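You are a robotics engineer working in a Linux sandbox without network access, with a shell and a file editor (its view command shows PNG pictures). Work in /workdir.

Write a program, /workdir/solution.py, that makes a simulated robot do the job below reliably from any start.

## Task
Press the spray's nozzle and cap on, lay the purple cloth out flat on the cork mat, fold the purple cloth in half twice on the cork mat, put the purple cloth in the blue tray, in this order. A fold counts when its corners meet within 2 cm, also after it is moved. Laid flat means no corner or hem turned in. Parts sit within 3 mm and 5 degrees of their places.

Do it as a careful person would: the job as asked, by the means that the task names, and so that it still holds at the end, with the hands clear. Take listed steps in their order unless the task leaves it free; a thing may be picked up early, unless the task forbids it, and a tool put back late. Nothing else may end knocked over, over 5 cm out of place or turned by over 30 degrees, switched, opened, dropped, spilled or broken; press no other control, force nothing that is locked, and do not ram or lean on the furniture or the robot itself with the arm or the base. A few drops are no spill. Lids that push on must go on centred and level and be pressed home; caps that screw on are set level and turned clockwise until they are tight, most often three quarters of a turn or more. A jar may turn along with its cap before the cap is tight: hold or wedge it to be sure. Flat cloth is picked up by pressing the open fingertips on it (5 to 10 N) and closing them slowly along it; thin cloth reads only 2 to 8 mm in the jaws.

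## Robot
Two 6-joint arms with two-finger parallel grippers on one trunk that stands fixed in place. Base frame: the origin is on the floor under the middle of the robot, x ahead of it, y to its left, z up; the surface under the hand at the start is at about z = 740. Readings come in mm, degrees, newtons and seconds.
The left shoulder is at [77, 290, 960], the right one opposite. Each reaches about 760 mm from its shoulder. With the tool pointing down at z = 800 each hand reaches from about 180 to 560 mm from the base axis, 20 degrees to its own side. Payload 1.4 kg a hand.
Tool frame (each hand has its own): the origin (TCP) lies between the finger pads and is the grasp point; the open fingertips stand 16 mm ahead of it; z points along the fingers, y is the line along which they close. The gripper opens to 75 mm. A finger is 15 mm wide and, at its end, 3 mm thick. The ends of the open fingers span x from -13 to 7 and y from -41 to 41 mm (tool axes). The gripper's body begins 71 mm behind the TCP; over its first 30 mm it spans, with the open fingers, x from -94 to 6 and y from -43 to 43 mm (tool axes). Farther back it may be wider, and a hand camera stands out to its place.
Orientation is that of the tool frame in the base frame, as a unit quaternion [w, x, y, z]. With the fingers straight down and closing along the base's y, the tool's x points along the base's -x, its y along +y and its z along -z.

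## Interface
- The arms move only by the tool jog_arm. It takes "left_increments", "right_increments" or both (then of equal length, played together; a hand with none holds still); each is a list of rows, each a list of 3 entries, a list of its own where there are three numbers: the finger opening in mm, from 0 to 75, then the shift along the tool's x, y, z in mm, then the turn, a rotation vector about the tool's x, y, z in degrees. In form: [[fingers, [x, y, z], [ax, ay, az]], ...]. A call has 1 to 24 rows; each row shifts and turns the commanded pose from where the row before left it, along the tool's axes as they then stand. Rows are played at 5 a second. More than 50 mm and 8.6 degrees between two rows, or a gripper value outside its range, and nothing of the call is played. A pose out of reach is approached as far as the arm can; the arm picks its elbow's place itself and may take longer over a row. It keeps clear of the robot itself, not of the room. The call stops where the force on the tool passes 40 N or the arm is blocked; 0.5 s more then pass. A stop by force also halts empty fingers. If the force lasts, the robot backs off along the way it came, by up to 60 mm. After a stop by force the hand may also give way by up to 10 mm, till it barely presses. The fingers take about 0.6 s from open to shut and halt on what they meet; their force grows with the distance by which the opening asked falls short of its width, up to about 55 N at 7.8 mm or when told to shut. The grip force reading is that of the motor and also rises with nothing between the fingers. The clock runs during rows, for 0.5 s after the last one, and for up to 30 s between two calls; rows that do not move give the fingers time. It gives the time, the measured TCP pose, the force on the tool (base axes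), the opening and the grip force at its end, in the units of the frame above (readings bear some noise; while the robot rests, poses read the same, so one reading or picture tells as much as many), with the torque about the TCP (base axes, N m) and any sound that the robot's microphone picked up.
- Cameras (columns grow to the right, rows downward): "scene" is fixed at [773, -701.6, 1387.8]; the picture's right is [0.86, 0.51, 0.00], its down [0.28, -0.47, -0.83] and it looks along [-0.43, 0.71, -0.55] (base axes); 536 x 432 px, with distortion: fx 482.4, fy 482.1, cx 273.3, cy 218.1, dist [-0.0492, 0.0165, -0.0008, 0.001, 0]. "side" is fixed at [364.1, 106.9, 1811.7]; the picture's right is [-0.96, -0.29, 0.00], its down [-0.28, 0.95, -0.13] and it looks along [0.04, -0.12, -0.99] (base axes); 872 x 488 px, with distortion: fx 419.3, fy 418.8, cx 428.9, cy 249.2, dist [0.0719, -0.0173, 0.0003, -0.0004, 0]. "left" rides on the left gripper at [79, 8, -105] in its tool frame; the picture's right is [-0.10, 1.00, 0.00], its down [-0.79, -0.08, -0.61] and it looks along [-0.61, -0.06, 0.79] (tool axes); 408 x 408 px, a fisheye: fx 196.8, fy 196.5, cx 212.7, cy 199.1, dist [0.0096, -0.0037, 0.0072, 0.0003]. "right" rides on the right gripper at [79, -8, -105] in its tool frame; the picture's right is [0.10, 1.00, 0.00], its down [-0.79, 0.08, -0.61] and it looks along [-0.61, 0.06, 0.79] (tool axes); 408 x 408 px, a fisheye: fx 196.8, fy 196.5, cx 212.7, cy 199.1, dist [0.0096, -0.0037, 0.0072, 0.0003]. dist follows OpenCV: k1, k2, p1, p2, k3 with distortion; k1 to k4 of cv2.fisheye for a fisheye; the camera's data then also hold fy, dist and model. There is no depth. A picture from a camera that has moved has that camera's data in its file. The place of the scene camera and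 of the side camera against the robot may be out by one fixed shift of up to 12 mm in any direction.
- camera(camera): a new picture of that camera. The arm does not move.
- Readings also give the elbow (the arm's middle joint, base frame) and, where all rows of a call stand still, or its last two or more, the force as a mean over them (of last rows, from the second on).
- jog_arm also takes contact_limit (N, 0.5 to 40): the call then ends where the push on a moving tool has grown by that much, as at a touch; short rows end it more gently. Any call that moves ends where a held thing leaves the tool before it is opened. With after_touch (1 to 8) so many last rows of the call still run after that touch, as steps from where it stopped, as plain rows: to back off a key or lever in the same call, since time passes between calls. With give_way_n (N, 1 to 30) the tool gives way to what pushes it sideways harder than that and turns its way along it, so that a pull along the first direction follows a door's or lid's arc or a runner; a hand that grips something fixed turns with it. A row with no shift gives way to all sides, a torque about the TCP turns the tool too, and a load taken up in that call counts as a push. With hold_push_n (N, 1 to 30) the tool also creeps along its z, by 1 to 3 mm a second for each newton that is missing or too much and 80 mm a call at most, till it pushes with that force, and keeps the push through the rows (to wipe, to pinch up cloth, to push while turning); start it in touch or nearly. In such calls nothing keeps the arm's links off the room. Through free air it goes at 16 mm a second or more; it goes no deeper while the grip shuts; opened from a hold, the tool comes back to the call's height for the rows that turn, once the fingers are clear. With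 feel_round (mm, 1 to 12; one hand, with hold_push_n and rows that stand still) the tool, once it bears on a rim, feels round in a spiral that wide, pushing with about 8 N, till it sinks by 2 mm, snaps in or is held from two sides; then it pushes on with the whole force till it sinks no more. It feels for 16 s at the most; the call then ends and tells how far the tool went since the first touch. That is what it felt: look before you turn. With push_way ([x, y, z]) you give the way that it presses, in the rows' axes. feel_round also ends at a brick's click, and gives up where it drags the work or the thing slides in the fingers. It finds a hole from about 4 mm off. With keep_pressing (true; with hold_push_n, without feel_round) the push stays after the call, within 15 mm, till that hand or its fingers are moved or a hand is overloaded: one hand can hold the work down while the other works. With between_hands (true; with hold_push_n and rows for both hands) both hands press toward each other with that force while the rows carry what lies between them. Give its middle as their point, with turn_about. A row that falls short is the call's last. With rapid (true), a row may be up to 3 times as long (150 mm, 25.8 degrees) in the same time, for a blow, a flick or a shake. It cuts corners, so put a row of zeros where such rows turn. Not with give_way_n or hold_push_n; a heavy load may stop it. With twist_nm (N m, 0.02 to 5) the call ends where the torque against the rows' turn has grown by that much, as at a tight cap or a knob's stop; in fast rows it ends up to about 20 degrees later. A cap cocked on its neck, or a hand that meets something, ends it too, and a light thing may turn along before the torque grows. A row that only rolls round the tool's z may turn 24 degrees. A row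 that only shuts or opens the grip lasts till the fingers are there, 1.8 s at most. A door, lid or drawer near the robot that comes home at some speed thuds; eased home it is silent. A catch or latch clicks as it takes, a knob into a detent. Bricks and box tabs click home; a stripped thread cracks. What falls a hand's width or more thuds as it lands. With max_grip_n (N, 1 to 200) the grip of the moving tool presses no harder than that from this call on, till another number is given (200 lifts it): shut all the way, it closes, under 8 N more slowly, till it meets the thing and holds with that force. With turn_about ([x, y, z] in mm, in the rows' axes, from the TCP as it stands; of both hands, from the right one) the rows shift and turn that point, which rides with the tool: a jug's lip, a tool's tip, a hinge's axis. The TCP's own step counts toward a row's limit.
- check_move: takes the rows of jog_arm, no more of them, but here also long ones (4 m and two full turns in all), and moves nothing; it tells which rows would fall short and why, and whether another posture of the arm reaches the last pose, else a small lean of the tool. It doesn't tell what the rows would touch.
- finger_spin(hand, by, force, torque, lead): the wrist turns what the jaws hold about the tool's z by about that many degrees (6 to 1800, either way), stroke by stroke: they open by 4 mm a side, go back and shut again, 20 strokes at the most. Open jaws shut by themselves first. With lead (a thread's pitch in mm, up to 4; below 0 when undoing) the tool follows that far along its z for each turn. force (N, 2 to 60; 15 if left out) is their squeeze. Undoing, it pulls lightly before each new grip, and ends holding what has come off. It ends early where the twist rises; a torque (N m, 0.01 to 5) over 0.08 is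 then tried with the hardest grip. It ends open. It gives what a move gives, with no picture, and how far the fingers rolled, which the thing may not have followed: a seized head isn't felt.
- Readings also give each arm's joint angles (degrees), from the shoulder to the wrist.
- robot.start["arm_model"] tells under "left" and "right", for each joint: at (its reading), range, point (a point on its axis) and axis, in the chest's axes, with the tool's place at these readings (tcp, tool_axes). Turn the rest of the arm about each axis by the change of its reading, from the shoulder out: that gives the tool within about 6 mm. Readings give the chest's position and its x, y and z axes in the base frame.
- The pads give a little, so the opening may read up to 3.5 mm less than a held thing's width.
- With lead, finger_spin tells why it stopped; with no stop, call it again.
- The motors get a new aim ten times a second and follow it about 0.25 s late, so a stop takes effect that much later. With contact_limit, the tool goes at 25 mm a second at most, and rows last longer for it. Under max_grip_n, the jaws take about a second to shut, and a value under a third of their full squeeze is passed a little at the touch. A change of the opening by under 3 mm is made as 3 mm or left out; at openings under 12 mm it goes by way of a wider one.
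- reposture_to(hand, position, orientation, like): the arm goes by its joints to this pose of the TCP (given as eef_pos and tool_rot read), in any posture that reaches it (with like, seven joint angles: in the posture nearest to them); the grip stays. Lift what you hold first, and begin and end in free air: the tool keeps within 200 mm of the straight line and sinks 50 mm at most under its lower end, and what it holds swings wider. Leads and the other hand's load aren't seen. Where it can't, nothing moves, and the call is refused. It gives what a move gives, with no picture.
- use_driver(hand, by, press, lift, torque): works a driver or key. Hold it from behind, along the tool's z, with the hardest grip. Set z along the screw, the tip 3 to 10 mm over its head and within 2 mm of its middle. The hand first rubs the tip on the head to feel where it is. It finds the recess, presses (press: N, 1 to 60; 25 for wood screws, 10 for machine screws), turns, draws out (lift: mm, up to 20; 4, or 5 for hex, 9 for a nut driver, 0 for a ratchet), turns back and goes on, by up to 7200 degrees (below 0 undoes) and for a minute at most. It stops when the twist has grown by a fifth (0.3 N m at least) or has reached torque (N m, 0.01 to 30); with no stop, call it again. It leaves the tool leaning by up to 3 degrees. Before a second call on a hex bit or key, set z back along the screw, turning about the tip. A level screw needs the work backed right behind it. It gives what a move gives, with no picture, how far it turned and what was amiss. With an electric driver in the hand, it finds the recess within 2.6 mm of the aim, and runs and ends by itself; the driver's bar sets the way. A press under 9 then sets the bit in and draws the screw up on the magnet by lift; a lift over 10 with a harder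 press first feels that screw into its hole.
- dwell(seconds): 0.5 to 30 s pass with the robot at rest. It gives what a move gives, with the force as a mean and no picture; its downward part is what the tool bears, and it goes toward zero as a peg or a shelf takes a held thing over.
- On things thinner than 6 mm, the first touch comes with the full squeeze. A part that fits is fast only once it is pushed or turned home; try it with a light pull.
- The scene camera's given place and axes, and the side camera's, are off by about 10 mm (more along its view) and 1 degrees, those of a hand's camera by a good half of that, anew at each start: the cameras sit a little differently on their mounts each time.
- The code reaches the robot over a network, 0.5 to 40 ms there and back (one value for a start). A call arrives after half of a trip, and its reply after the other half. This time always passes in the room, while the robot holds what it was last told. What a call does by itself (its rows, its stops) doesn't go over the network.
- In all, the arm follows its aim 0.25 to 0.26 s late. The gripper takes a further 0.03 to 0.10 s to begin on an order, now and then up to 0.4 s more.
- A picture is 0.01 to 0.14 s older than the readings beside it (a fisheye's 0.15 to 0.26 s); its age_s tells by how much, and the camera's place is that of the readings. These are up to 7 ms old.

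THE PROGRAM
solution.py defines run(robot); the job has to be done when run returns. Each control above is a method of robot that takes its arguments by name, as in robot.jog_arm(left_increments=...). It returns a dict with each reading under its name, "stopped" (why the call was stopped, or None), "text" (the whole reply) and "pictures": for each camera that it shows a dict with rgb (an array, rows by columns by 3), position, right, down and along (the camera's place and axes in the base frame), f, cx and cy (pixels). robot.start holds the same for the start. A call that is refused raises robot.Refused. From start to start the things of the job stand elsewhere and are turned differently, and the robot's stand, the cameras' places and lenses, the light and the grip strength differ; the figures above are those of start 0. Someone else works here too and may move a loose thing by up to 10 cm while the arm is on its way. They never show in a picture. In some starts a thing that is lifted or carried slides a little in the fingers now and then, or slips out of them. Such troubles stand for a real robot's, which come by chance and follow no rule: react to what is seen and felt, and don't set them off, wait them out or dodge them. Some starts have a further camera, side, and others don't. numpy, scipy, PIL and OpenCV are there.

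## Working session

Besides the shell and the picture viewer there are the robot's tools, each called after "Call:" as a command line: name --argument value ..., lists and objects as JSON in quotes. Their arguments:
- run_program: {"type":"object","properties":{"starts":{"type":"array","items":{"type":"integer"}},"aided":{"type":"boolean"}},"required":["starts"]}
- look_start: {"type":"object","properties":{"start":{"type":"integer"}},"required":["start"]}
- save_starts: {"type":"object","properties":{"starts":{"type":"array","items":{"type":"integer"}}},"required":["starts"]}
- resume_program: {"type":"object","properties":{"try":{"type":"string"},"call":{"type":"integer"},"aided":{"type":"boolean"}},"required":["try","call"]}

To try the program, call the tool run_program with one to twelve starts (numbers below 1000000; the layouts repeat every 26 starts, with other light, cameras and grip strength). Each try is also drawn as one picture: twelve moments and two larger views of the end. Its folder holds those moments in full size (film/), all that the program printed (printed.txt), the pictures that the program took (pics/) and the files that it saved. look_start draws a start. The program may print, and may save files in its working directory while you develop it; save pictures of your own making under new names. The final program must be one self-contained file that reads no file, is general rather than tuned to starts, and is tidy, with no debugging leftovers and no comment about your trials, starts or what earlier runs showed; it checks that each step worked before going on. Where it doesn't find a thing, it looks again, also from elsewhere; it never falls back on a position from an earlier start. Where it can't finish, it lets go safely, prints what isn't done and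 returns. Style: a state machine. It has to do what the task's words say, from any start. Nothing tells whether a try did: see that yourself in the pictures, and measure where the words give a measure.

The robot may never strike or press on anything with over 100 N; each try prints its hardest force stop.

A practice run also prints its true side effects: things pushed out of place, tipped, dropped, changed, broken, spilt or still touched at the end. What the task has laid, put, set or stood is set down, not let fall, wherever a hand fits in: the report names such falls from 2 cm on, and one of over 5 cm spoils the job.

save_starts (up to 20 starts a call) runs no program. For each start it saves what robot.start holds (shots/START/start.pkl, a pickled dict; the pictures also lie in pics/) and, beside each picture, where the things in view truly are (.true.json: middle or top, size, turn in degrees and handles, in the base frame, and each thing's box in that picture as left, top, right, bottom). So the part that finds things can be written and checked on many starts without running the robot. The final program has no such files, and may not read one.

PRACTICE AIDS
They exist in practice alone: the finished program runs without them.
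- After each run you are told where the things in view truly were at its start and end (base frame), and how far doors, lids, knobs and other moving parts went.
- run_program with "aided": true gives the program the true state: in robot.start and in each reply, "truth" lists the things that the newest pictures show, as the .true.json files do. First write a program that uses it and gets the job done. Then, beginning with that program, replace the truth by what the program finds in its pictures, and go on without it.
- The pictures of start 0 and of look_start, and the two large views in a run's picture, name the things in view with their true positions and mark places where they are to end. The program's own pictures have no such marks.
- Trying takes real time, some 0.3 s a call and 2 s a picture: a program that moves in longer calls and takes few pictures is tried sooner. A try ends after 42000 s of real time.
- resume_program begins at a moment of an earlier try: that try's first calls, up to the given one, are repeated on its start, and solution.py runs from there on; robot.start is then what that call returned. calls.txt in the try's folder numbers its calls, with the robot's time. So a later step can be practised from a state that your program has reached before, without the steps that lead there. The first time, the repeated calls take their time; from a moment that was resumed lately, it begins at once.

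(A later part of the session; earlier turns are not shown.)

```bash
cd /workdir; python3 tools/line.py 119_ | cut -c1-900 | head -60
```

```text
119/4 26 F 36 R> 74 R< 94 R> 98 R< 96 |328s M1[2,1,-2][7,-1,-1] M2:18 !pulled M2:16 F 40 R> 95 |587s M1[7,10,-12][0,-8,-13] !pulled M1[6,8,-13][0,-7,-12] M2:44 F 28 R> 50 R< 66 R> 98 |939s M1[19,12,3][10,4,-5] !pulled M1[19,11,2][0,-1,-2] p> 98 |1109s M1[-2,13,-17][15,2,-13] !pulled M1[-1,11,-18][8,-1,-13] M2:25 !pulled M2:25
119/7 28 F 42 R< 37 p> 56 p< 73 R> 98 R< 98 |396s M1[5,-4,-3][-1,1,-2] M2:25 F 37 R> 52 R< 98 |645s M1[6,-4,0][2,-4,-11] M2:39 !pulled M2:41 F 36 R> 44 R< 58 R> 50 p< 79 R> 95 |1127s M1[2,18,1][10,4,-10] !pulled M1[-7,11,-1][9,1,-9] M2:31 !pulled M2:27
119/8 30 F 34 R< 45 R> 93 |208s M1[24,10,-23][-9,-20,-3] !pulled M1[16,11,-19][-7,-16,-4] p> 48 R< 57 R> 92 R< 96 |541s M1[-2,0,-3][-22,-11,-2] !pulled M1[-2,0,-3][-22,-7,-2] p> 53 R< 63 R> 93 R< 97 R> 94 R< 95 R> 95 R< 96 R> 93 R< 95 R> 96 R< 96 R>
119/9 26 F 34 R> 96 |156s M1[11,1,-2][11,4,-11] !pulled M1[11,1,-2][13,6,-3] M2:35 !pulled M2:37 F 46 R< 52 R> 96 R< 96 |546s M1[-13,6,-4][1,-1,-1] M2:23 !pulled M2:20 F 22 p> 21 p< 28 R> 39 R< 49 R> 93 R< 93 R> 97 R< 97 R> 96 R< 97 R>
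119/11 27 F 36 R> 54 R> 97 |219s M1[7,1,-3][10,7,-3] !pulled M1[7,1,-3][3,7,0] M2:26 !pulled M2:24 F 40 R> 40 p> 46 R> 70 R< 97 |633s M1[5,-2,-4][-7,8,-2] M2:36 !pulled M2:41 F 28 R> 44 R< 53 R> 99 R< 99 |1042s M1[7,8,-37][49,-2,1] !pulled M1[7,6,-31][50,-3,1] p> 98 |1192s !_not_where_it_was_seen 29 R>
119/12 30 F 29 R< 44 R !cloth_left_the_fingers 49 p> 41 p< 47 p> 85 R< 97 R> 97 |493s M1[7,7,-7][4,-1,-3] !pulled M1[7,6,-8][4,-1,-3] p> 62 R !_now_the_measured_one) 37 p< 58 R> 71 p> 75 R< 98 R> 99 |983s M1[-6,3,-9][11,7,-5] !pulled M1[-5,2,-9][8,5,-5] p> 96 |1134s M1[9,1,-6][12,4,-5] !pulled M1[9,0,-4][10,4,-6] M2:39 !pulled
119/14 26 F 32 R> 75 p> 96 R< 98 |271s M1[0,15,-10][20,-1,-3] !pulled M1[0,13,-10][19,-1,-3] p> 94 R< 99 |475s M1[7,3,-3][-8,-7,8] p !_(it_left_the_fingers) 35 R> 45 R< 83 R> 99 R< 92 R> 95 |826s M1[15,6,-9][3,3,-8] !pulled M1[15,4,-9][2,3,-9] M2:51 !pulled M2:51 F 49 R< 54 p> 54 p< 54 p> 55 p<
119/15 29 F 38 R> 54 R< 97 R !_now_the_measured_one) 30 p> 35 p< 40 p> 63 F 30 R> 67 R< 98 |636s M1[-3,0,-5][1,-15,-14] !pulled M1[-2,0,-4][4,-13,-14] M2:30 !pulled M2:31 F 35 R> 48 R> 97 R< 97 |1012s M1[-13,14,0][-7,5,-10] !pulled M1[-21,11,0][-7,5,-10] p> 54 R> 93 |1204s M1[-22,14,-14][-2,-2,-3] !pulled M1[-23,12,-13][-2,-2,-3]
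119/16 29 F 34 R !_(it_left_the_fingers) 28 p> 35 p< 66 p> 93 R< 98 |402s M1[14,8,-6][3,-3,-4] !pulled M1[13,7,-6][3,-3,-4] M2:30 !pulled M2:27 F 35 R> 87 R< 96 |775s M1[-13,2,0][2,4,-2] M2:36 !pulled M2:32 F 38 R> 47 R< 49 p> 62 R< 93 R> 97 |1214s M1[16,-2,-10][4,-2,1] !pulled M1[7,-1,-12][4,-2,1]
119/19 28 F 33 R< 39 R> 77 p< 95 R> 93 R< 98 |365s M1[-3,2,-7][18,-9,-12] !pulled M1[-2,2,-6][16,-8,-11] M2:21 !pulled M2:20 F 55 R> 69 p !_now_the_measured_one) 35 p< 47 R> 95 R< 98 |852s M1[-1,2,-6][11,-4,-13] !pulled M1[-1,2,-6][9,-5,-14] p> 94 R< 95 R> 98 |1120s M1[-18,6,0][-36,-10,4] !pulled M1[-18,6,0][-36,-9,5] p> 53 R<
119/20 29 F 42 R< 37 p> 75 R< 98 |276s M1[9,7,-10][3,3,-2] !pulled M1[11,7,-8][3,3,-2] M2:31 F 24 R> 47 R> 90 R< 96 |655s M1[0,4,-2][8,5,-1] M2:27 !pulled M2:18 F 40 R> 48 R> 87 R< 97 |1005s M1[-12,3,-11][7,-2,-2] M2:23 !pulled M2:26 F 39 R> 47
119/25 25 F 35 R< 67 R> 97 |208s M1[-2,-7,1][5,2,-2] p> 56 p> 61 p< 89 R> 98 |482s M1[9,5,-13][-18,-11,-12] !pulled M1[10,4,-14][-16,-7,-8] M2:29 !pulled M2:33 F 37 R> 94 R< 99 |807s M1[1,2,-1][3,-3,-2] M2:40 F 29 R> 44 R> 55 R< 98 |1155s M1[3,-2,-5][10,-14,-15] !pulled M1[2,-1,-4][9,-12,-15] p> 98 |1293s
```

```bash
cd /workdir; cat src/fold.py
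```

```text
# ---------------------------------------------------------------- folding and stowing
# For a fold, corners are taken by their edges, led over an arc and laid on the other corners.

class Hold:
    """A corner of the cloth, from which one edge runs along a way and the other to a side.

    To take it, one finger pins the cloth at a depth and an inset while the other rakes the edge that lies across the way toward it.
    The hand's yaw is chosen so that it can afterwards come back by a turn."""

    OUTSIDE = 10.0

    def __init__(self, corner, way, side, depth, inset=14.0, turn=0.0):
        self.corner, self.way, self.side = corner, way, side
        self.depth, self.inset, self.turn = depth, inset, turn

    @classmethod
    def on(cls, quad, way, side, *place):
        """The hold at that corner of a quadrangle whose edges run nearest to a way and a side."""
        axis = np.abs(unit(quad.ways) @ way).argmax() % 2
        line = unit(quad.ways[axis] - quad.ways[axis + 2])
        way = line * np.sign(line @ way)
        side = np.cross(UP, way) * np.sign(np.cross(UP, way) @ side)
        return cls(quad.corners[(quad.corners @ (way + side)).argmin()], way, side, *place)

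    @property
    def pin(self):
        return self.corner + self.way * self.depth + self.side * self.inset

    def grid(self, onward, aside):
        """Points on the mat at distances from the corner; rows run along the way."""
        return at_height(self.corner, MAT_Z + 2.0) + onward[:, None, None] * self.way + aside[None, :, None] * self.side

    def sight(self, views, sideways=True, reach=70.0):
        """Put the corner where views show it, within reach of where it was taken to be."""
        steps = np.arange(-reach, reach + 20.0)
        grid = self.grid(steps, steps)
        cloth, ground = (np.max([view.sample(kind(view.image), grid) for view in views], axis=0) for kind in (purple, bare))
        patches = blobs(ndimage.binary_opening((cloth > 0.5) & (ground < 0.5), iterations=2), 400)
        if not patches:
            raise Failed("the cloth's corner is not to be seen")
        cells = np.argwhere(patches[0])
        tip, edges = cells[cells.sum(1).argmin()], []
        for axis in (0, 1):
            lines = np.arange(tip[1 - axis] + 6, min(tip[1 - axis] + 30, len(steps)))
            edges.append(np.median(patches[0].argmax(axis)[lines]) if len(lines) else tip[axis])
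        onward, aside = (tip + edges) / 2.0 + steps[0] - 0.5
        self.corner = self.corner + onward * self.way + aside * self.side * sideways
        tag(views[-1], 'corner'); log('   corner', ints([onward, aside]), at_corner(self))


def rake_postures(holds):
    """Postures with level jaws that close along the holds' ways."""
    tilts = np.arange(-35.0, 56.0, 2.5)
    options = {arm: np.vstack([tool_axes(np.full_like(tilts, heading(hold.way) + turn), tilts) for turn in (-90.0, 90.0)])
               for arm, hold in holds.items()}
    yaws = {arm: heading(-options[arm][..., 0]) for arm in holds}
    spots = {arm: hold.pin - hold.way * hold.depth * 0.7 for arm, hold in holds.items()}
    costs = {arm: np.tile((tilts - 12.0) ** 2 / 40.0, 2) + 0.2 * np.abs(wrap(yaws[arm] - outward(arm, hold.pin)))
             + 1000.0 * (np.abs(wrap(yaws[arm] - hold.turn + arm.kin.sign * 25.0)) > 105.0)
             + 1000.0 * (arm.rig.tray.beside(spots[arm]) < 28.0) for arm, hold in holds.items()}
    return spots, *best_postures(spots, options, costs, (0.0, 60.0))


def rake(rig, holds, postures, dip, push, clear=14.0, lead=2.0):
    """Press the fingertips down, the raking one a dip lower, and shut the jaws toward the pins.

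    The hand leads against the finger's friction, and presses less as the jaws come together."""
    def pose(arm, opening, height, ahead=0.0, share=1.0):
        way = holds[arm].way
        axes = from_rotvec(np.cross(way, UP) * np.degrees(share * dip / max(opening, 16.0))) @ postures[arm]
        return tip_pose(holds[arm].pin + way * (ahead - opening / 2.0) + UP * (height - dip / 2.0), axes)

    def command(arm, goal, force):
        give = arm.kin.deflection(arm.q, arm.LINK_GIVE + arm.MOTOR_GIVE) * -force
        (point, axes), (aim, aim_axes) = hovers[arm], arm.aimed
        return goal[0] + aim - point + give[:3], from_rotvec(give[3:]) @ aim_axes @ axes.T @ goal[1]

    first = max(hold.depth + hold.OUTSIDE for hold in holds.values())
    hovers = {arm: pose(arm, first, clear) for arm in holds}
    rig.play({arm: path(arm.aimed, hovers[arm], 15.0) + [None] for arm in holds}, dict.fromkeys(holds, [first]))
    for _ in range(2):
        settle(rig, hovers)
    rows = [(first, height, 0.0, 1.0, push * share) for height, share in zip([7.0] + [2.0] * 5, (0.0, 0.0, 0.5, 1.0, 1.0, 1.0))]
    for k, opening in enumerate(np.linspace(first, SHUT, 10)[1:]):
        share = np.interp(opening, (4.0, 16.0), (0.25, 1.0))
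        rows.append((opening, 2.0, lead * min(k + 1, 3) * share, share, push * share))
    rows += rows[-1:] * 3
    poses, done = {arm: [command(arm, pose(arm, *row[:4]), row[4]) for row in rows] for arm in holds}, 0
    while done < len(rows):
        done += slip_row(rig.play({arm: poses[arm][done:] for arm in holds}, dict.fromkeys(holds, [row[0] for row in rows[done:]]),
                                  exact=True, max_grip_n=200.0)) or len(rows)
    log('   rake', [(arm.side[0], h.depth, yt(postures[arm]), ints(rot(2, -heading(h.way)) @ (tip_of(arm.pose) - h.pin)), arm.width, round(arm.force[2])) for arm, h in holds.items()])


def take(rig, seen, holds, layers=1):
    """Look at corners from close by, take them and lift them a little. A hand that gets nothing tries again, farther in."""
    empty = holds
    for views in (seen.views, [], []):
        spots, postures, cost = rake_postures(empty)
        if cost > 1000.0:
            raise Failed("the cloth's corners are out of reach")
        for arm, view in hover(rig, seen, spots, postures).items():
            holds[arm].sight(views + [view], bool(views), 28.0 if views else 45.0)
        rake(rig, empty, postures, (1.3, PAR['dip2'])[layers - 1], PAR['pushes'][layers - 1], lead=PAR['leads'][layers - 1])
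        rig.play({arm: path(arm.pose, (arm.point + UP * 14.0 + hold.way * PAR['slack'][layers - 1], arm.axes)) for arm, hold in empty.items()})
        held('taken', holds)
        empty = {arm: hold for arm, hold in holds.items() if arm not in holding(rig)}
        if not empty:
            return
        for arm, hold in empty.items():
            arm.fingers(30.0, 3)
            hold.depth += 4.0
    raise Failed("the fingers did not get the cloth")


def let_fall(rig, ways, opening, heights, sweep=0.0):
    """Open the jaws forward along ways, level them, and sweep on, so that the rear finger lays the held edges over.

    The heights, over the mat, are that of the sweep and the least for the front finger."""
    plans = {}
    for arm, way in ways.items():
        start, first = tip_of(arm.aimed), arm.aimed[1]
        front = first[:, 1] * np.sign(first[:, 1] @ way)
        lean = -np.degrees(np.arcsin(front[2]))
        rows = [(width, 0.0, 0.0) for width in np.linspace(SHUT, opening, 5)[1:]] + [(opening, share, 0.0) for share in (0.25, 0.5, 0.75, 1.0)]
        rows += [(opening, 1.0, onward) for onward in np.linspace(0.0, sweep, 7)[1:]] * (sweep > 0.0)
        plans[arm] = []
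        for width, share, onward in rows:
            turn = leaning(np.eye(3), way, -share * np.clip(lean, 0.0, 33.0))
            reach = turn @ front * width
            rear = max(start[2] + share * (MAT_Z + heights[0] - start[2]) * (sweep > 0.0), MAT_Z + heights[1] - reach[2])
            plans[arm].append(tip_pose(at_height(start, rear) + way * onward + reach / 2.0, turn @ first))
    rig.play(plans, dict.fromkeys(ways, [row[0] for row in rows]))
    rise(rig, list(ways), UP * 50.0)


def put_back(rig, arm, hold):
    """Lay a corner down where it was taken."""
    rig.play({arm: path(arm.aimed, tip_pose(hold.pin + UP * 10.0, arm.aimed[1]), 12.0)})
    let_fall(rig, {arm: -hold.way}, 24.0, (0.0, 0.0))
    lying('put', {arm: hold})


def take_pair(rig, seen, hold):
    """Take two corners that lie on each other with the right hand. The left hand's camera shows if the lower one stays behind."""
    arm = rig.right
    for _ in range(3):
        take(rig, seen, {arm: hold}, 2)
        rise(rig, [arm], UP * 30.0 + hold.way * PAR['slack'][2])
        glide(rig, {rig.left: (hold.corner + vec(-60.0, 200.0, 190.0), tool_axes(-50.0, 15.0))})
        view, spots = rig.left.glimpse(), hold.grid(np.arange(14.0, 36.0), np.arange(6.0, 26.0))
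        cloth, ground = (np.mean(view.sample(kind(view.image), spots) > 0.5) for kind in (purple, bare))
        lying('far', {arm: Hold.on(Quad(seen), -hold.way, hold.side, 0.)}, False); tag(view, 'under'); log('   under', round(float(cloth), 2), round(float(ground), 2)); held('lifted', {arm: hold})
        if arm in holding(rig) and arm.width > PAR['two'] and ground >= cloth:
            return
        put_back(rig, arm, hold)
        hold.depth += PAR['more2']
    raise Failed("the fingers did not get both layers")


def leaning(axes, way, degrees):
    """A posture leaned so that the hand's body leads along a way."""
    return from_rotvec(np.cross(UP, way) * degrees) @ axes


def lay_on(rig, goals, tips, opening, heights, sweep):
    """Bring the fingertips exactly to points before the goals, and let the held corners fall on these."""
    settle(rig, {arm: tip_pose(tip, arm.aimed[1]) for arm, tip in tips.items()})
    lying('down', goals, False)
    let_fall(rig, {arm: -goal.way for arm, goal in goals.items()}, opening, heights, sweep)
    lying('laid', goals, False)


def smooth(rig, arm, spot, shift):
    """Press the fingertips on the top layer and slide it over those beneath."""
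    costs = 0.1 * np.abs(wrap(YAWS - outward(arm, spot))) + np.abs(TILTS - 10.0) + strain(arm, *tip_pose(spot + shift, POSTURES))
    postures, cost = best_postures({arm: spot}, {arm: POSTURES}, {arm: costs}, (0.0, 60.0))
    if cost > 1000.0:
        raise Failed("the cloth's corner is out of reach")
    glide(rig, {each: tip_pose(spot + UP * 70.0, postures[arm]) if each is arm else home(each) for each in rig.arms}, {arm: [14.0]})
    lower(rig, {arm: spot}, postures, 14.0, 16.0, 2)
    stroke(rig, {arm: shift}, (14.0, 14.0), PAR['push6'])
    log('   smooth', arm.side, yt(postures[arm]), ints(shift), ints(tip_of(arm.pose) - spot), ints(arm.force))
    rise(rig, [arm], UP * 60.0)


def fold_away(rig, holds, goals, pull):
    """Draw the cloth nearer by its held near corners, and lay these on the far ones."""
    def go(starts, ends, stages, step=16.0):
        """Stages are shares of the ways from starts to ends, heights and leans."""
        carry(rig, {arm: [starts[arm] + (ends[arm] - starts[arm]) * share + UP * height for share, height, _ in stages] for arm in holds},
              {arm: [leaning(postures[arm], -back, lean) for *_, lean in stages] for arm in holds}, step)

    def ends():
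        return {arm: goal.pin + goal.way * PAR['back1'] - goal.side * PAR['out1'][arm is rig.right] for arm, goal in goals.items()}

    postures = {arm: tool_axes(heading(-arm.axes[:, 0]), 12.0) for arm in holds}
    first = {arm: at_height(tip_of(arm.pose), MAT_Z) for arm in holds}
    back = -sum(hold.way for hold in holds.values()) / 2.0
    level = np.clip(min(point[0] for point in first.values()) - 235.0, 0.0, pull)
    starts, top = {arm: point + back * level for arm, point in first.items()}, max(22.0, np.sqrt((pull - level) * 330.0))
    go(first, starts, [(0.03, 22.0, 0.0), (0.35, 22.0, 0.0), (0.7, 22.0, 0.0), (1.0, 22.0, 0.0), (1.0, top, 0.0)], 14.0)
    for goal in goals.values():
        goal.corner = goal.corner + back * max(pull - 15.0, 0.0)
    held('pulled', holds); lying('far', goals, False)
    go(starts, ends(), [(share, max(height, top * (share < 0.45)), 0.0) for share, height in PAR['arc1'][0]])
    for arm, goal in goals.items():
        goal.sight([arm.glimpse()])
    go(starts, ends(), PAR['down1'], 10.0)
    lay_on(rig, goals, {arm: end + UP * PAR['down1'][-1][1] for arm, end in ends().items()}, *PAR['fall1'])


def fold_across(rig, hold, goal):
    """Lay the held end of the once folded cloth on its other end.

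    The hand swings low and wide about the loose end of the new crease, so that the rest of the flap rolls over after it.
    A stage is the hand's bearing from there, its height, its distance against that at the start, and its turn, lean and added tilt."""
    arm = rig.right
    start, end = at_height(tip_of(arm.pose), MAT_Z), goal.pin + goal.way * PAR['back2'] - goal.side * PAR['out2']
    first, middle = np.degrees(np.arcsin(-arm.axes[2, 0])), (start + end) / 2.0
    leans = np.arange(PAR['lean2'], -11.0, -5.0)
    last = np.array([leaning(tool_axes(heading(hold.way) + 90.0, first - 15.0), hold.way, lean) for lean in leans])
    most = leans[(strain(arm, *tip_pose(end + UP * PAR['arc2'][-1][1], last)) + np.arange(len(leans)) * 10.0).argmin()]
    log('   lean', most)
    points, postures = [], []
    for bearing, height, share, turn, lean, tilt in PAR['arc2']:
        level = np.sqrt(share ** 2 - (max(height - 14.0, 0.0) / norm(start - middle)) ** 2)
        points.append(middle + rot(2, bearing) @ (start - middle) * level + UP * height)
        postures.append(rot(2, turn) @ leaning(tool_axes(heading(hold.way) + 90.0, first + tilt), hold.way, min(lean, most)))
    carry(rig, {arm: points}, {arm: postures}, 13.0)
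    both('arc', arm, hold, goal, postures[-1])
    lay_on(rig, {arm: goal}, {arm: points[-1]}, *PAR['fall2'])


def over_tray(rig, sights):
    """Views by the left hand's camera from places (x, y from the mat's middle) and yaws, one after the other."""
    for x, y, yaw in sights:
        pose = vec(min(rig.mat.centre[0], 500.0) + x, rig.mat.centre[1] + y, 1000.0), tool_axes(yaw, 35.0)
        glide(rig, {rig.left: pose, rig.right: home(rig.right)}, {rig.left: [OPEN]})
        yield rig.left.look()


def find_tray(rig):
    """Place the tray by the left hand's camera and the fixed ones, from as many places as it takes."""
    views = [view for view in map(rig.look, rig.fixed) if view.placed]
    for view in over_tray(rig, [(0.0, 260.0, 15.0), (-60.0, 300.0, 0.0), (20.0, 150.0, 40.0)]):
        views.append(view)
        tray = Tray.find([view], rig.mat) or Tray.find(views, rig.mat)
        if tray is not None:
            return tray
    raise Failed("the tray is not to be seen")


def take_apex(rig, seen, arm):
    """Take the twice folded cloth by the corner where its creases meet. Returns the way that this corner points."""
    corner, inside, outside = Hold.on(Quad(seen), along(0.0), along(-90.0), 0.0), 24.0, 16.0
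    way = -unit(corner.way + corner.side)
    apex = seen.points[(seen.points @ way).argmax()]
    _, postures, cost = rake_postures({arm: Hold(apex, -way, corner.side, inside, 0.0, 70.0)})
    if cost > 1000.0:
        raise Failed("the folded cloth is out of reach")
    tips = {arm: apex - way * (inside - outside) / 2.0}
    hover(rig, seen, tips, postures)
    lower(rig, tips, postures, inside + outside, 26.0, 2)
    stack('before', arm)
    stroke(rig, {arm: -way * ((inside + outside) / 2.0 + PAR['lead3'])}, (inside + outside, SHUT), 8.0)
    check_grip(rig, [arm], inside + outside)
    stack('rake', arm)
    return way


def tow(rig, arm, way):
    """Draw the folded cloth by its apex over the tray's corner, and lay it down inside.

    It trails in line with its diagonal, so that no layer is pulled askew. The hand turns with it."""
    start, stages = tip_of(arm.aimed), []
    for x, y, z in PAR['track']:
        stages.append(at_height(rig.tray.centre, MAT_Z) + rig.tray.axes @ vec(min(x, 746.0 - rig.tray.centre[0]), y, z))
    track = np.array(waypoints([start, start + along(heading(way) - 50.0) * 40.0 + UP * 22.0] + stages, 5.0))
    turns = [heading(way)]
    for step in np.diff(track, axis=0):
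        turns.append(turns[-1] + np.degrees(np.cross(along(turns[-1]), step)[2] / 125.0))
    yaws = np.maximum(np.array(turns) - 90.0, np.interp(rig.tray.local(track)[:, 1], *PAR['yaws']))
    tilts = np.clip((norm((track - arm.kin.base)[:, :2]) - 470.0) / 4.2, 12.0, 52.0)
    wishes = np.array([tool_axes(yaw, tilt) @ rot(2, yaw + 90.0 - turn) for yaw, tilt, turn in zip(yaws, tilts, turns)])
    picks = np.arange(len(track))[::-8][::-1]
    log('   turns', ints(np.array(turns)[picks]), ints(yaws[picks]))
    for part in np.split(picks, np.searchsorted(rig.tray.local(track[picks])[:, 1], PAR['parts'])):
        carry(rig, {arm: track[part]}, {arm: wishes[part]}, 14.0)
        stack('tow', arm, wishes[part[-1]])
    let_fall(rig, {arm: along(90.0)}, *PAR['fall3'])
    stack('free', arm)
```

```bash
cd /workdir; cat src/job.py src/main.py
```

```text
# ---------------------------------------------------------------- the job

class Job:
    """The state machine. Each state does one step, checks it and returns the next state."""

    # Places over the mat's middle (x, y outward, z) and postures (yaw, tilt, lean) from which a hand sees the mat.
    SIGHTS = [(-80, 250, 250, -20, 0, 0), (-20, 150, 200, -60, 15, 0), (40, 130, 185, 20, 25, 10), (-60, 110, 130, -90, -15, 10),
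              (-60, 120, 230, 40, -10, -15), (60, 200, 220, -30, 35, 0), (-110, 170, 185, -30, 10, -20)]
    # Places (x, y from the mat's middle) and postures (yaw, tilt) from which the right hand sees the spray's parts.
    LOOKOUTS = [(-150, -230, -15, 0), (-40, -330, 35, 20), (0, -150, -45, 20), (60, -200, -10, 35), (-100, -100, 0, 10),
                (-100, -380, 60, -5), (-140, -140, -70, -15)]

    def __init__(self, robot):
        self.rig = Rig(robot)
        self.left, self.right = self.rig.arms
        self.loose = [Nozzle, Cap]
        self.bottle = self.part = self.seen = self.hold = self.goal = None
        self.held_last, self.areas = [], []
        self.visits, self.recheck = {}, self.locate_tray

    def count(self, name, most):
        """Count one more go at something, and give up if there have been too many."""
        self.visits[name] = self.visits.get(name, 0) + 1
        if self.visits[name] > most:
            raise GiveUp(f"{name} did not work in {most} goes")
        return self.visits[name]

    def calibrate(self):
        """Find the mat, and fit both arms' models and the fixed cameras to it."""
        rig = self.rig
        self.count("finding the mat", 3)
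        rig.mat = Mat.find([View(rig.picture(name)) for name in rig.fixed])
        if rig.mat is None:
            raise Failed("the mat is not to be seen")
        middle = vec(np.clip(rig.mat.centre[0], 420.0, 470.0), *rig.mat.centre[1:])
        glide(rig, {arm: home(arm) for arm in rig.arms}, {arm: [OPEN] for arm in rig.arms})
        for arm in rig.arms:
            side = arm.kin.sign
            for x, y, z, yaw, tilt, lean in self.SIGHTS:
                pose = middle + vec(x, side * y, z), tool_axes(side * yaw, tilt, side * lean)
                if arm.margin(*pose) > 2.0:
                    glide(rig, {arm: pose})
                    arm.look()
            glide(rig, {arm: home(arm)})
            if len(arm.model.poses) < 4:
                raise Failed(f"the {arm.side} hand's camera does not show the mat")
        return self.find_parts

    def find_parts(self):
        """Look over the bench for the bottle and the loose parts."""
        rig, arm, kind = self.rig, self.right, self.loose[0]
        go = self.count(f"putting the {kind.name} on", 9)
        views = [rig.look("scene")]
        views = views if rig.fixed["scene"] is not None else []
        wanted = [each for each in (Cap, Bottle, Nozzle) if each in self.loose + [Bottle] and not isinstance(arm.held, each)]
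        rig.posts = {}
        for x, y, yaw, tilt in self.LOOKOUTS:
            pose = vec(max(min(rig.mat.centre[0], 500.0) + x, 290.0), rig.mat.centre[1] + y, 985.0), tool_axes(yaw, tilt)
            if strain(arm, *pose) < 1000.0:
                glide(rig, {arm: pose}, None if arm.held else {arm: [OPEN]})
                views.append(arm.look())
            if len(views) > 3:
                found = {}
                for each in wanted:
                    found[each] = each.find(views, rig.mat, [part for part in found.values() if part])
                if all(found.values()):
                    break
        st('found', 'bottle', 'nozzle', 'cap')
        rig.posts = {part.name: part.post for part in found.values() if part}
        if found[Bottle] is None:
            raise Failed("the bottle is not to be seen standing on the bench")
        self.bottle, self.part = found[Bottle], found.get(kind)
        self.bottle.orient(views)
        return self.push_part if arm.held else self.inspect_part if self.part else self.check_part

    def inspect_part(self):
        """See from close by how the part rests."""
        arm, part, views = self.right, self.part, []
        out = outward(arm, part.centre)
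        for turn in (-35.0, 35.0, None, 90.0, -90.0):
            turn = wrap(2.0 * (heading(self.part.axis) - out)) / 2.0 if turn is None else turn
            views.append(peek(arm, part.centre, out + turn))
            if len(views) > 1:
                self.part = type(part).rested(views, self.rig.mat, part.centre, (3.5, 1.5, 0.5, 0.2))
                log('   inspect', self.part.centre, self.part.axis, [round(self.part.agreement(view), 2) for view in views])
                st('seen', part.name)
                if max(self.part.agreement(view) for view in views[-2:]) < 0.6:
                    raise Failed(f"the {part.name} is not where it was seen")
                if self.part.orient(views):
                    self.rig.posts[part.name] = self.part.post
                    return self.take_part if self.part.axis[2] < -0.7 else self.turn_part
        raise Failed(f"the {part.name}'s open end is not to be seen")

    def turn_part(self):
        self.count(f"standing the {self.part.name} up", 8)
        self.part = turn_over(self.right, self.part)
        return self.inspect_part

    def take_part(self):
        """Pick the standing part up with a tilt of the hand that also suits the push."""
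        arm, part = self.right, self.part
        picks = grasp_poses(arm, part, FINE)[1] + 0.1 * np.abs(wrap(FINE_YAWS - outward(arm, part.centre)))
        puts = pressing_costs(arm, self.bottle, part.seat + part.hold, FINE)
        costs = picks + puts.reshape(-1, 72).min(1).repeat(72) + np.abs(FINE_TILTS - 10.0)
        log('   take', yt(FINE[costs.argmin()]), costs.min(), picks[costs.argmin()])
        awkward = costs.min() > puts.min() + 100.0 or FINE_TILTS[costs.argmin()] > max(FINE_TILTS[puts.argmin()], 10.0) + 6.0
        if awkward and norm(part.centre - free_spot(self.rig, part)) > 80.0:
            self.count(f"fetching the {part.name}", 4)
            grasp(arm, part, FINE[(picks + np.abs(FINE_TILTS - 10.0)).argmin()])
            self.part = type(part)(put_aside(arm) + UP * part.height)
            return self.inspect_part
        grasp(arm, part, FINE[costs.argmin()])
        return self.push_part

    def push_part(self):
        if not push_on(self.right, self.bottle):
            put_aside(self.right)
            raise Failed("the part did not go on the bottle")
        let_go(self.right)
        return self.check_part

    def check_part(self):
        """Measure how high the part sits on the bottle."""
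        arm, bottle, kind = self.right, self.bottle, self.loose[0]
        views = [peek(arm, bottle.foot + UP * 80.0, outward(arm, bottle.centre) + turn) for turn in (55.0, -55.0)]
        bottle.fit(views, (3.0, 1.0, 0.3, 0.1))
        self.rig.posts["bottle"] = bottle.post
        seat = bottle.foot + UP * (kind.seat + kind.length / 2)
        part = kind(seat + UP * 8.0, -UP).fit(views, (3.5, 1.0, 0.3, 0.1), [UP])
        proud = part.centre[2] - seat[2]
        log('RESULT', kind.name, part.centre - seat, [round(each.agreement(view), 2) for view in views for each in (part, bottle)])
        st('end', kind.name, 'bottle')
        if max(part.agreement(view) for view in views) < 0.45:
            raise Failed(f"the {kind.name} is not on the bottle")
        if proud > 1.8 and self.count(f"pressing the {kind.name} home", 99) <= 3:
            press_home(arm, bottle, kind)
            return self.check_part
        if proud > 3.0:
            raise GiveUp(f"the {kind.name} sits {proud:.0f} mm too high")
        self.loose.pop(0)
        return self.find_parts if self.loose else self.locate_tray

    def locate_tray(self):
        self.count("finding the tray", 4)
        self.rig.tray = find_tray(self.rig)
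        return self.look_at_cloth

    def shun_bottle(self, margin):
        place, radius, top = self.bottle.post
        self.rig.posts = {"bottle": (place, radius + margin, top + margin / 2.0 - Cap.length),
                          "cap": (place, Cap.radius + margin, top + margin / 2.0)}

    def on_mat(self, points):
        return (np.abs(self.rig.mat.local(points)) < MAT_HALF + 6.0).all()

    def near_holds(self, quad):
        return {arm: Hold.on(quad, along(0.0), along(-90.0 * arm.kin.sign), PAR['depth1']) for arm in self.rig.arms}

    def look_at_cloth(self):
        """Tell from the cloth's outline whether it lies flat on the mat, or else how to open it further."""
        self.count("laying the cloth flat", 70)
        self.recheck = self.look_at_cloth
        self.shun_bottle(22.0)
        seen = self.seen = survey(self.rig)
        quad = Quad(seen)
        show(seen, quad, 'look')
        leeway = min(sum(area > 0.9 for area in self.areas), 3)
        straight = quad.sides.min() > SIDE - 20.0 - leeway and max(quad.gaps.max(), quad.wobble) < 13.5 + leeway / 2.0
        if straight and seen.area > 0.928 - 0.003 * leeway and self.on_mat(quad.corners) and rake_postures(self.near_holds(quad))[2] < 1000.0:
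            self.held_last, self.areas = [], []
            return self.fold_first
        self.areas.append(seen.area)
        stuck = len(self.areas) > 4 and max(self.areas[-4:]) < min(max(self.areas[:-4]) + 0.03, 0.88)
        away = np.abs(self.rig.mat.local(seen.centre)).max() > 170.0
        return self.fetch_cloth if stuck or away else self.spread_cloth

    def fetch_cloth(self):
        """Bring the cloth to the mat with one hand, which also shakes its folds out."""
        self.held_last, self.areas = [], []
        fetch(self.rig, self.seen, sorted(self.seen.corners, key=lambda corner: norm(corner.point - self.rig.mat.centre) + corner.angle))
        return self.look_at_cloth

    def spread_cloth(self):
        """Spread the cloth from two corners. While it stays doubled, pinch farther in, which takes the upper layer alone."""
        doubled = len(self.areas) > 1 and self.areas[-1] < min(self.areas[-2] + 0.05, 0.72)
        draw('spread')
        if doubled:
            return self.spread_from(self.seen.corners, 46.0, 44.0)
        return self.spread_from(self.seen.corners, *((20.0, 36.0) if self.seen.area > 0.66 else (26.0, 44.0)), self.seen.area > PAR['rakefrom'])

    def spread_from(self, corners, depth, opening, by_edges=False):
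        rig = self.rig
        grips = choose_grips(rig, self.seen, corners, self.held_last, depth, by_edges)
        if grips is None:
            return self.fetch_cloth
        unlike, tips, postures, holds = grips
        mark(tips, unlike, holds)
        self.held_last = list(tips.values())
        if holds:
            self.held_last = spread_by_edges(rig, self.seen, holds)
        else:
            self.held_last = spread_by_pinches(rig, self.seen, tips, postures, opening)
        return self.look_at_cloth

    def fold_first(self):
        """Fold the near edge onto the far one, and leave the strip at the near side of the mat."""
        rig, quad = self.rig, Quad(self.seen)
        self.count("folding the cloth", 14)
        before(); draw('fold1')
        self.shun_bottle(8.0)
        holds = self.near_holds(quad)
        take(rig, self.seen, holds)
        goals = {arm: Hold.on(quad, along(180.0), hold.side, hold.depth) for arm, hold in holds.items()}
        fold_away(rig, holds, goals, max(quad.corners[:, 0].max() - strip_edge(rig), 0.0))
        self.goals = list(goals.values())
        log('   GOALS', [np.r_[g.corner[:2], g.way[:2], g.side[:2]].round(2).tolist() for g in self.goals])
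        return self.check_first

    def check_first(self):
        """Where one half juts out beyond the other, the outline is wider or longer than half the cloth."""
        self.recheck = self.check_first
        self.seen = survey(self.rig)
        quad = Quad(self.seen)
        show(self.seen, quad, 'fold1')
        short, long = np.sort(quad.sides).reshape(2, 2)
        if not (self.on_mat(quad.corners) and 110.0 < short[0] and short[1] < PAR["short"] and SIDE - 40.0 < long[0] and long[1] < SIDE + PAR['long']):
            return self.start_over("the first fold's corners do not meet", self.open_strip)
        return self.take_end

    def open_strip(self):
        """Spread the once folded cloth from the corners of its upper half."""
        return self.spread_from([corner for corner in self.seen.corners if corner.point[0] > self.seen.centre[0]], 36.0, 44.0)

    def open_square(self):
        """Shake the twice folded cloth out from the loose corner of its top layer."""
        loose = along(-45.0 if self.on_mat(self.seen.centre) else -110.0)
        fetch(self.rig, self.seen, sorted(self.seen.corners, key=lambda corner: -corner.point @ loose), 42.0)
        return self.look_at_cloth

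    def take_end(self):
        """Take the strip's left end by its loose corners."""
        self.count("taking the folded cloth's end", 24)
        draw('fold2')
        self.hold, self.goal = (Hold.on(Quad(self.seen), along(way), along(180.0), depth, PAR['inset2']) for way, depth in ((-90.0, PAR['depth2']), (90.0, 22.0)))
        self.goal.sight(self.seen.views)
        take_pair(self.rig, self.seen, self.hold)
        return self.fold_second

    def fold_second(self):
        """Fold the strip's left end onto its right one."""
        fold_across(self.rig, self.hold, self.goal)
        log('   GOAL2', [np.r_[g.corner[:2], g.way[:2], g.side[:2]].round(2).tolist() for g in (self.hold, self.goal)])
        return self.check_second

    def neat(self, quad):
        """Whether an outline is that of four layers with their corners together."""
        return 128.0 < quad.sides.min() and quad.sides.max() < PAR['quarter']

    def check_second(self):
        self.recheck = self.check_second
        self.seen = survey(self.rig)
        quad = Quad(self.seen)
        show(self.seen, quad, 'fold2')
        if not (self.on_mat(quad.corners) and self.neat(quad)):
            return self.start_over("the second fold's corners do not meet", self.open_square)
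        return self.stow_cloth

    def stow_cloth(self):
        rig = self.rig
        self.count("putting the cloth in the tray", 10)
        rig.tray = find_tray(rig)
        draw('stow')
        way = take_apex(rig, self.seen, self.left)
        self.recheck = self.look_at_cloth
        tow(rig, self.left, way)
        return self.check_tray

    def check_tray(self):
        """See that the cloth lies inside the tray and is still folded."""
        rig = self.rig
        self.recheck = self.check_tray
        views = list(over_tray(rig, [(30.0, 230.0, 25.0), (20.0, 370.0, -10.0)]))
        seen = outline_in(views, self.seen.plan, Tray.FLOOR + 3.0)
        if seen is None:
            return self.start_over("the cloth is not in the tray", self.look_at_cloth)
        self.seen = seen
        quad = Quad(seen)
        show(seen, quad, 'tray')
        if np.abs(rig.tray.local(seen.points)).max() > Tray.HALF + 4.0 or not self.neat(quad):
            return self.start_over("the cloth does not lie folded in the tray", self.open_square)
        return self.finish

    def start_over(self, reason, state):
        print(f"{reason}: laying it out again")
        self.held_last, self.areas, self.recheck = [], [], self.look_at_cloth
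        return state

    def finish(self):
        glide(self.rig, {arm: home(arm) for arm in self.rig.arms})
        print("The nozzle and the cap are on, and the cloth lies in the tray, folded twice.")

    def recover(self):
        """Get the hands clear after a step that did not work, and start again from what is to be seen."""
        rig = self.rig
        if rig.mat is None:
            return self.calibrate
        if not self.loose:
            self.put_cloth_down()
        for arm in rig.arms:
            if arm.held is None and arm.width < 30.0:
                arm.fingers(arm.width + 20.0, 3)
            if arm.point[2] < 940.0:
                arm.move(at_height(arm.point, min(arm.point[2] + 100.0, 950.0)), arm.axes, step=15.0)
        return self.find_parts if self.loose else self.recheck

    def put_cloth_down(self):
        """Lay down a cloth that is still held."""
        arms = holding(self.rig)
        if len(arms) == 2:
            self.rig.play({arm: path(arm.aimed, tip_pose(at_height(tip_of(arm.aimed), MAT_Z + 25.0), arm.aimed[1]), 20.0) for arm in arms})
            release(self.rig, arms)
        elif arms:
            other = self.left if arms[0] is self.right else self.right
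            glide(self.rig, {other: home(other)}, {other: [OPEN]})
            drape(self.rig, arms[0])

    def stand_down(self, reason):
        """Let go of everything safely and tell what is left undone."""
        try:
            if self.right.held is not None:
                put_aside(self.right)
            self.recover()
        except (Failed, self.rig.robot.Refused) as trouble:
            print(f"The hands could not be got clear: {trouble}")
        undone = [f"the {kind.name} is not on" for kind in self.loose] + ["the cloth does not lie folded twice in the tray"]
        print(f"Not done: {', '.join(undone)} ({reason}).")


def run(robot):
    job = Job(robot)
    state = job.calibrate
    try:
        while state is not None:
            try:
                state = state()
            except (Failed, robot.Refused) as trouble:
                print(f"{state.__name__}: {trouble}")
                job.count("recovering", 60)
                state = job.recover
    except GiveUp as reason:
        job.stand_down(reason)
```

```bash
cd /workdir; cat src/exp_fold4.py src/exp_job.py; tail -5 runs/119_start20/printed.txt | cut -c1-300; ls runs/119_start20; tail -5 runs/119_start20/dev.txt | cut -c1-300; tail -3 runs/119_start20/calls.txt | cut -c1-200
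```

```text
PAR.update(out1=(1.,1.),arc1=ARC1['high'],fall0=(22.,(9.,5.),20.),two=1.95,push6=5.)
SWING=[(20,65,.9,-5,5,-5),(45,90,.9,-20,10,-10),(70,75,.92,-35,15,-15),(90,58,.92,-45,20,-15),(110,50,.95,-45,25,-15),(130,46,.95,-35,30,-15),(150,42,.98,-22,35,-15)]
REL1=dict(low=dict(back1=1.,down1=[(.76,68.,0.),(.9,34.,15.),(1.,11.,15.)],fall1=(22.,(9.,5.),24.)),
          high=dict(back1=8.,down1=[(.78,68.,10.),(.9,46.,25.),(1.,28.,25.)],fall1=(22.,(9.,5.),0.)))
REL2=dict(low=dict(back2=6.,arc2=SWING+[(168,32,.99,-8,40,-15),(180,15,1.,0,40,-15)],fall2=(18.,(12.,8.),26.)),
          high=dict(back2=8.,arc2=SWING+[(168,38,.99,-8,40,-15),(180,32,1.,0,40,-15)],fall2=(18.,(12.,8.),0.)))
PAR.update(REL1['low']); PAR.update(REL2['low'])
def draw(what,*a):
    _draw(what)
    if 'r1' in PAR: PAR.update(REL1[PAR['r1']])
    if 'r2' in PAR: PAR.update(REL2[PAR['r2']])
def peer_at(q,tag,ds,sights=((0.,55.),)):
    rig=W[0].rig
    for d in ds:
        p=q.corners[(q.corners@d).argmax()]
        for turn,e in sights:
            try: v=eye_on(rig,p-10*d,heading(d)+turn,e,160.)
            except Failed as x: v=None
            if v is None: log('   no closeup',e); continue
            v.tag='close_'+tag; v.mount=(q.corners,p); w=v.origin-p; log('   closeup',tag,int(heading(w)),int(np.degrees(np.arcsin(unit(w)[2]))),int(norm(w)))
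def closeups(q,tag):
    if not globals().get('CLOSE') or tag=='look': return
    rig=W[0].rig
    if tag=='fold1' and q.sides.min()<175: peer_at(q,tag,[vec(1,1,0),vec(1,-1,0)])
    if tag=='fold2' and q.sides.max()<200: peer_at(q,tag,[vec(1,-1,0)],((0.,55.),(0.,85.),(180.,55.)))
    if MATTRUE[0] is None or not globals().get('PULL') or LAST.pop('pulled',0): return
    C=tc(); (a,b),(c,d)=LAST['prs']; todo=[]
    if tag=='fold1': todo=[(rig.left,b,C[a],vec(1,1,0)),(rig.right,d,C[c],vec(1,-1,0))]
    if tag=='fold2': O=C[[b,c,d]]; todo=[(rig.right,a,(O.max(0)+O.min(0))/2,vec(1,-1,0))]
    for arm,k,goal,out in todo:
        m=np.maximum((goal-C[k])*out,0)*out
        if 8<norm(m)<45:
            draw('pull')
            try: smooth(rig,arm,at_height(C[k]-out*26,MAT_Z),m+5*unit(m))
            except Failed as x: log('   no pull',x); continue
            rig.look('scene'); N=tc(); log('   PULL',tag,k,ints(m),'DABC',*[ints(N[i]-C[i]) for i in (a,b,d,c)]); C=N; LAST['pulled']=1
    if LAST.get('pulled'): raise Failed('pulled')
def tw(n): return world(T(n)['centre'])
def st(tag,*names):
    if MATTRUE[0] is None: return
    log('   ',tag,[(n,tw(n).round(1).tolist(),T(n).get('yaw'),T(n).get('tilt')) for n in names if any(n in k for k in W[0].truth)])
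def misalign(arm,held,bottle):
    if MATTRUE[0] is None: return
    believed=arm.point+arm.axes@held.centre-bottle.centre; true=tw(held.name)-tw('bottle')+UP*13.5
    e=true-believed; a=unit(np.cross(arm.axes[:,1],UP))
    log('   MISALIGN ahead',round(e@a,1),'side',round(e@arm.axes[:,1],1),'z',round(e[2],1),yt(arm.axes))
def print(*a): log('PRINT',*a)
def experiment(w,rig,extra):
    G=globals()
    if rig is None: job=Job(w); w.rig=job.rig; name='calibrate'
    else: job,name=extra
    name=(rig and G.get('FORCE')) or name
    state=getattr(job,name); next_variant()
    if rig is not None and getattr(job,'bottle',None) is None and not job.loose: job.bottle=Bottle(tw('bottle')-UP*13.5)
    if not hasattr(job.rig,'tray'): job.rig.tray=None
    if rig is not None: job.recheck=job.look_at_cloth if job.rig.tray else job.locate_tray
    for a in job.rig.arms: a.__dict__.setdefault('empty',SHUT)
    if G.get('SHUTS') and rig is None:
        for i in range(99):
            try: os.mkdir(f'/tmp/var_{TAG}_s{i}'); G['SHUT']=SHUTS[i%len(SHUTS)]; log('SHUT',SHUT); break
            except FileExistsError: pass
    if not hasattr(job,'seen'):
        job.seen=survey(job.rig) if not job.loose and name not in('look_at_cloth','fold_second') else None
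    now=lambda: getattr(job.rig,'reply',{'t':0})['t']
    try:
        while state and state.__name__ not in STOP and now()<G.get('TMAX',400):
            log('STATE',state.__name__,now())
            try: state=state()
            except (Failed,w.Refused) as e:
                log('FAILED',e); state=None if G.get('NOREC') else job.recover
            if state and state.__name__=='find_parts' and G.get('NOSPRAY'):
                job.loose=[]; job.bottle=Bottle(tw('bottle')-UP*13.5); state=job.locate_tray
            if state and state.__name__=='finish' and G.get('LOOP'): log('DONE',now()); job.visits={}; state=job.start_over('again',job.open_square)
            if state and G.get('LOOP') and MATTRUE[0] is not None:
                if state.__name__=='take_end' and LAST.get('m1',0)>G.get('M1',24): state=job.start_over('miss1',job.open_strip)
                if state.__name__=='stow_cloth' and LAST.get('m2',0)>G.get('M2',36): state=job.start_over('miss2',job.open_square)
            if state and state.__name__ in CHECK: checkpoint(state.__name__,(job,state.__name__))
    except GiveUp as e: job.stand_down(e)
    log('END',now(),job.visits)
calls.txt
dev.txt
film
film.png
pics
printed.txt
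solution.py
top_0062.png
top_0079.png
top_0112.png
top_0142.png
top_0184.png
top_0237.png
top_0257.png
top_0312.png
top_0339.png
top_0375.png
top_0407.png
top_0436.png
top_0467.png
top_0522.png
top_0546.png
top_0572.png
top_0606.png
top_0641.png
top_0671.png
top_0702.png
top_0757.png
top_0780.png
top_0806.png
top_0839.png
[831]    laid 1.0 -12.39 215.6 276.44 [((-7, 13), (-6, 13, -3), (-7, 15)), ((-9, 13), (-11, 12, 3), (-7, 15))] 14
[834] STATE look_at_cloth 1240.8
[839]    QUAD look area 0.47 sides [ 93.1 304.9 204.5 272.8] gaps [ 1.4  5.8 18.5 22.3] wob 14.2
[839]    TRUE look 0.47 top 780.0 sides [261. 125. 277.  21.] z [ 8. 12.  3.  1.]
[839] STATE spread_cloth 1245.2
837 1244.3 s camera
838 1245.2 s jog_arm
839 1245.2 s camera
```

```bash
cd /workdir; wc runs/119_start20/printed.txt; ls -la runs/119_start20 runs/119_start19 | grep -v top_; free -g; nproc; df -h /workdir | tail -1; dmesg 2>/dev/null | tail -5; cat /sys/fs/cgroup/memory.max /sys/fs/cgroup/memory.events /sys/fs/cgroup/memory.peak 2>/dev/null
```

```text
0 0 0 runs/119_start20/printed.txt
runs/119_start19:
total 19976
drwxr-xr-x   4 agent agent     4096 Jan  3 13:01 .
drwxr-xr-x 267 agent agent    12288 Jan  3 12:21 ..
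-rw-r--r--   1 agent agent  1292625 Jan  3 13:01 calls.pkl
-rw-r--r--   1 agent agent    16550 Jan  1  1970 calls.txt
-rw-r--r--   1 agent agent    19925 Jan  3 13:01 dev.txt
drwxr-xr-x   2 agent agent     4096 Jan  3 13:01 film
-rw-r--r--   1 agent agent  1172530 Jan  1  1970 film.png
drwxr-xr-x   2 agent agent    16384 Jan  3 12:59 pics
-rw-r--r--   1 agent agent        0 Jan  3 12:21 printed.txt
-rw-r--r--   1 agent agent 13024538 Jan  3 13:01 shots.pkl
-rw-r--r--   1 agent agent   144388 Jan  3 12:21 solution.py

runs/119_start20:
total 5680
drwxr-xr-x   4 agent agent    4096 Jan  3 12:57 .
drwxr-xr-x 267 agent agent   12288 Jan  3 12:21 ..
-rw-r--r--   1 agent agent   16557 Jan  1  1970 calls.txt
-rw-r--r--   1 agent agent   20644 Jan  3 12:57 dev.txt
drwxr-xr-x   2 agent agent    4096 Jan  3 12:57 film
-rw-r--r--   1 agent agent 1225782 Jan  1  1970 film.png
drwxr-xr-x   2 agent agent   20480 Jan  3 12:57 pics
-rw-r--r--   1 agent agent       0 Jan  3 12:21 printed.txt
-rw-r--r--   1 agent agent  144388 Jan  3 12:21 solution.py
               total        used        free      shared  buff/cache   available
Mem:               3           0           3           0           0           3
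Swap:              0           0           0
2
/dev/vda        252G  8.2G   73G  11% /
```

```bash
cd /workdir; grep -h "PULL" runs/119_*/dev.txt | cut -c1-200 | sed 's/^\[[0-9]*\] *//' | sort -k2,2 -s | head -70
```

```text
PULL fold1 1 [10,0,0] DABC [0,0,0] [0,0,0] [12,0,-3] [5,0,0]
PULL fold1 0 [7,8,0] DABC [1,0,0] [1,2,-6] [-1,1,0] [0,0,0]
PULL fold1 1 [7,7,0] DABC [3,2,-3] [3,3,-2] [0,0,0] [0,0,0]
PULL fold1 1 [11,0,0] DABC [0,0,0] [-1,1,0] [9,3,0] [6,1,0]
PULL fold1 3 [9,1,0] DABC [5,-2,0] [5,-1,-2] [0,0,0] [0,0,0]
PULL fold1 2 [12,0,0] DABC [-1,0,0] [-1,0,0] [6,1,1] [4,1,0]
PULL fold1 2 [0,15,0] DABC [0,8,0] [-1,10,0] [4,5,1] [4,5,-1]
PULL fold1 1 [16,-7,0] DABC [-2,0,0] [-1,0,0] [12,0,0] [11,0,2]
PULL fold1 3 [15,6,0] DABC [11,1,-1] [11,3,-1] [-1,0,0] [-2,0,-1]
PULL fold1 1 [1,-15,0] DABC [2,-3,0] [1,-3,-1] [0,-9,0] [3,-7,0]
PULL fold1 1 [0,14,0] DABC [-2,5,0] [6,8,0] [0,0,0] [0,0,0]
PULL fold1 2 [0,14,0] DABC [-1,6,0] [0,8,-1] [3,3,0] [3,3,0]
PULL fold1 3 [14,8,0] DABC [13,4,-1] [14,5,-1] [-1,0,0] [-1,0,0]
PULL fold1 2 [16,0,0] DABC [9,0,0] [18,-1,2] [0,0,0] [0,0,0]
PULL fold1 1 [18,-9,0] DABC [0,0,0] [-1,0,-1] [8,-3,-1] [6,-2,0]
PULL fold1 1 [11,-4,0] DABC [0,0,0] [0,0,0] [4,1,1] [2,0,0]
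PULL fold1 0 [0,-10,0] DABC [0,0,0] [0,0,0] [0,-4,-1] [0,-3,0]
PULL fold1 3 [9,7,0] DABC [8,2,-1] [6,2,-3] [0,0,0] [0,0,0]
PULL fold1 3 [9,5,0] DABC [11,1,0] [10,2,1] [-2,0,0] [-1,0,0]
PULL fold1 2 [0,-11,0] DABC [0,0,0] [0,0,0] [-1,-4,-4] [0,0,0]
PULL fold1 3 [10,-14,0] DABC [1,-4,0] [2,-5,-1] [9,-9,0] [8,-7,0]
PULL fold1 1 [7,10,0] DABC [3,4,0] [4,6,1] [0,-1,-1] [0,0,0]
PULL fold1 1 [19,12,0] DABC [18,5,0] [18,6,1] [-1,2,1] [-1,1,0]
PULL fold1 2 [11,0,0] DABC [0,0,0] [0,0,0] [13,5,-4] [3,1,0]
PULL fold1 0 [0,13,0] DABC [1,5,0] [1,7,1] [1,2,0] [0,1,0]
PULL fold1 3 [14,0,0] DABC [0,0,0] [-1,0,0] [7,3,1] [1,1,1]
PULL fold1 2 [2,18,0] DABC [1,8,-1] [10,15,1] [2,4,-1] [1,1,0]
PULL fold1 3 [24,10,0] DABC [22,2,0] [30,4,-4] [-4,-2,0] [-5,-1,0]
PULL fold1 2 [0,-18,0] DABC [1,-9,0] [1,-12,0] [-2,-13,1] [1,-10,0]
PULL fold1 1 [0,-11,0] DABC [0,0,0] [0,0,0] [0,-7,0] [0,-3,0]
PULL fold1 3 [11,1,0] DABC [6,-1,1] [6,-1,1] [0,0,0] [-1,0,0]
PULL fold1 2 [11,0,0] DABC [0,0,0] [0,0,0] [3,0,-4] [6,2,4]
PULL fold2 3 [0,-18,0] DABC [-1,-15,1] [-1,-13,0] [-2,-12,0] [-1,-12,0]
PULL fold2 2 [0,-17,0] DABC [0,-12,1] [2,-10,0] [-2,-9,-7] [-5,-6,-4]
PULL fold2 0 [0,-19,0] DABC [2,-11,-2] [0,-6,-5] [0,-5,-2] [0,-5,0]
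PULL fold2 0 [0,-8,0] DABC [-1,-2,1] [0,0,-1] [0,0,0] [1,0,0]
PULL fold2 3 [0,-15,0] DABC [-4,-5,5] [10,-3,-3] [4,-6,-2] [1,-3,0]
PULL fold2 0 [0,-14,0] DABC [2,-4,-8] [-2,-6,-6] [0,-1,0] [1,-1,0]
PULL fold2 1 [22,-17,0] DABC [26,-9,-1] [22,-8,-1] [21,-8,-1] [20,-9,0]
PULL fold2 3 [0,-11,0] DABC [0,-1,-1] [0,-1,0] [1,-1,-1] [0,0,0]
PULL fold2 1 [0,-12,0] DABC [-2,-3,-14] [0,3,-15] [1,-1,0] [0,-1,0]
PULL fold2 0 [8,-5,0] DABC [1,-7,5] [5,1,-1] [3,-2,0] [4,-1,0]
PULL fold2 0 [0,-13,0] DABC [4,-5,3] [0,-7,0] [-1,-5,0] [-1,-5,0]
PULL fold2 3 [0,-10,0] DABC [1,-3,-8] [1,-2,-8] [0,-4,-2] [0,-2,-2]
PULL fold2 1 [2,-21,0] DABC [1,-11,1] [0,-10,0] [0,-10,-1] [0,-9,0]
PULL fold2 3 [0,-15,0] DABC [1,-5,-3] [-4,-5,-3] [1,-3,-2] [-1,-3,-1]
PULL fold2 3 [16,-2,0] DABC [17,8,2] [17,5,-1] [8,0,0] [8,1,0]
PULL fold2 0 [0,-20,0] DABC [1,-15,-2] [0,-11,-2] [-3,-10,-1] [-2,-11,0]
PULL fold2 1 [9,-11,0] DABC [3,-4,-2] [3,-1,-3] [2,-2,-1] [1,-1,0]
```

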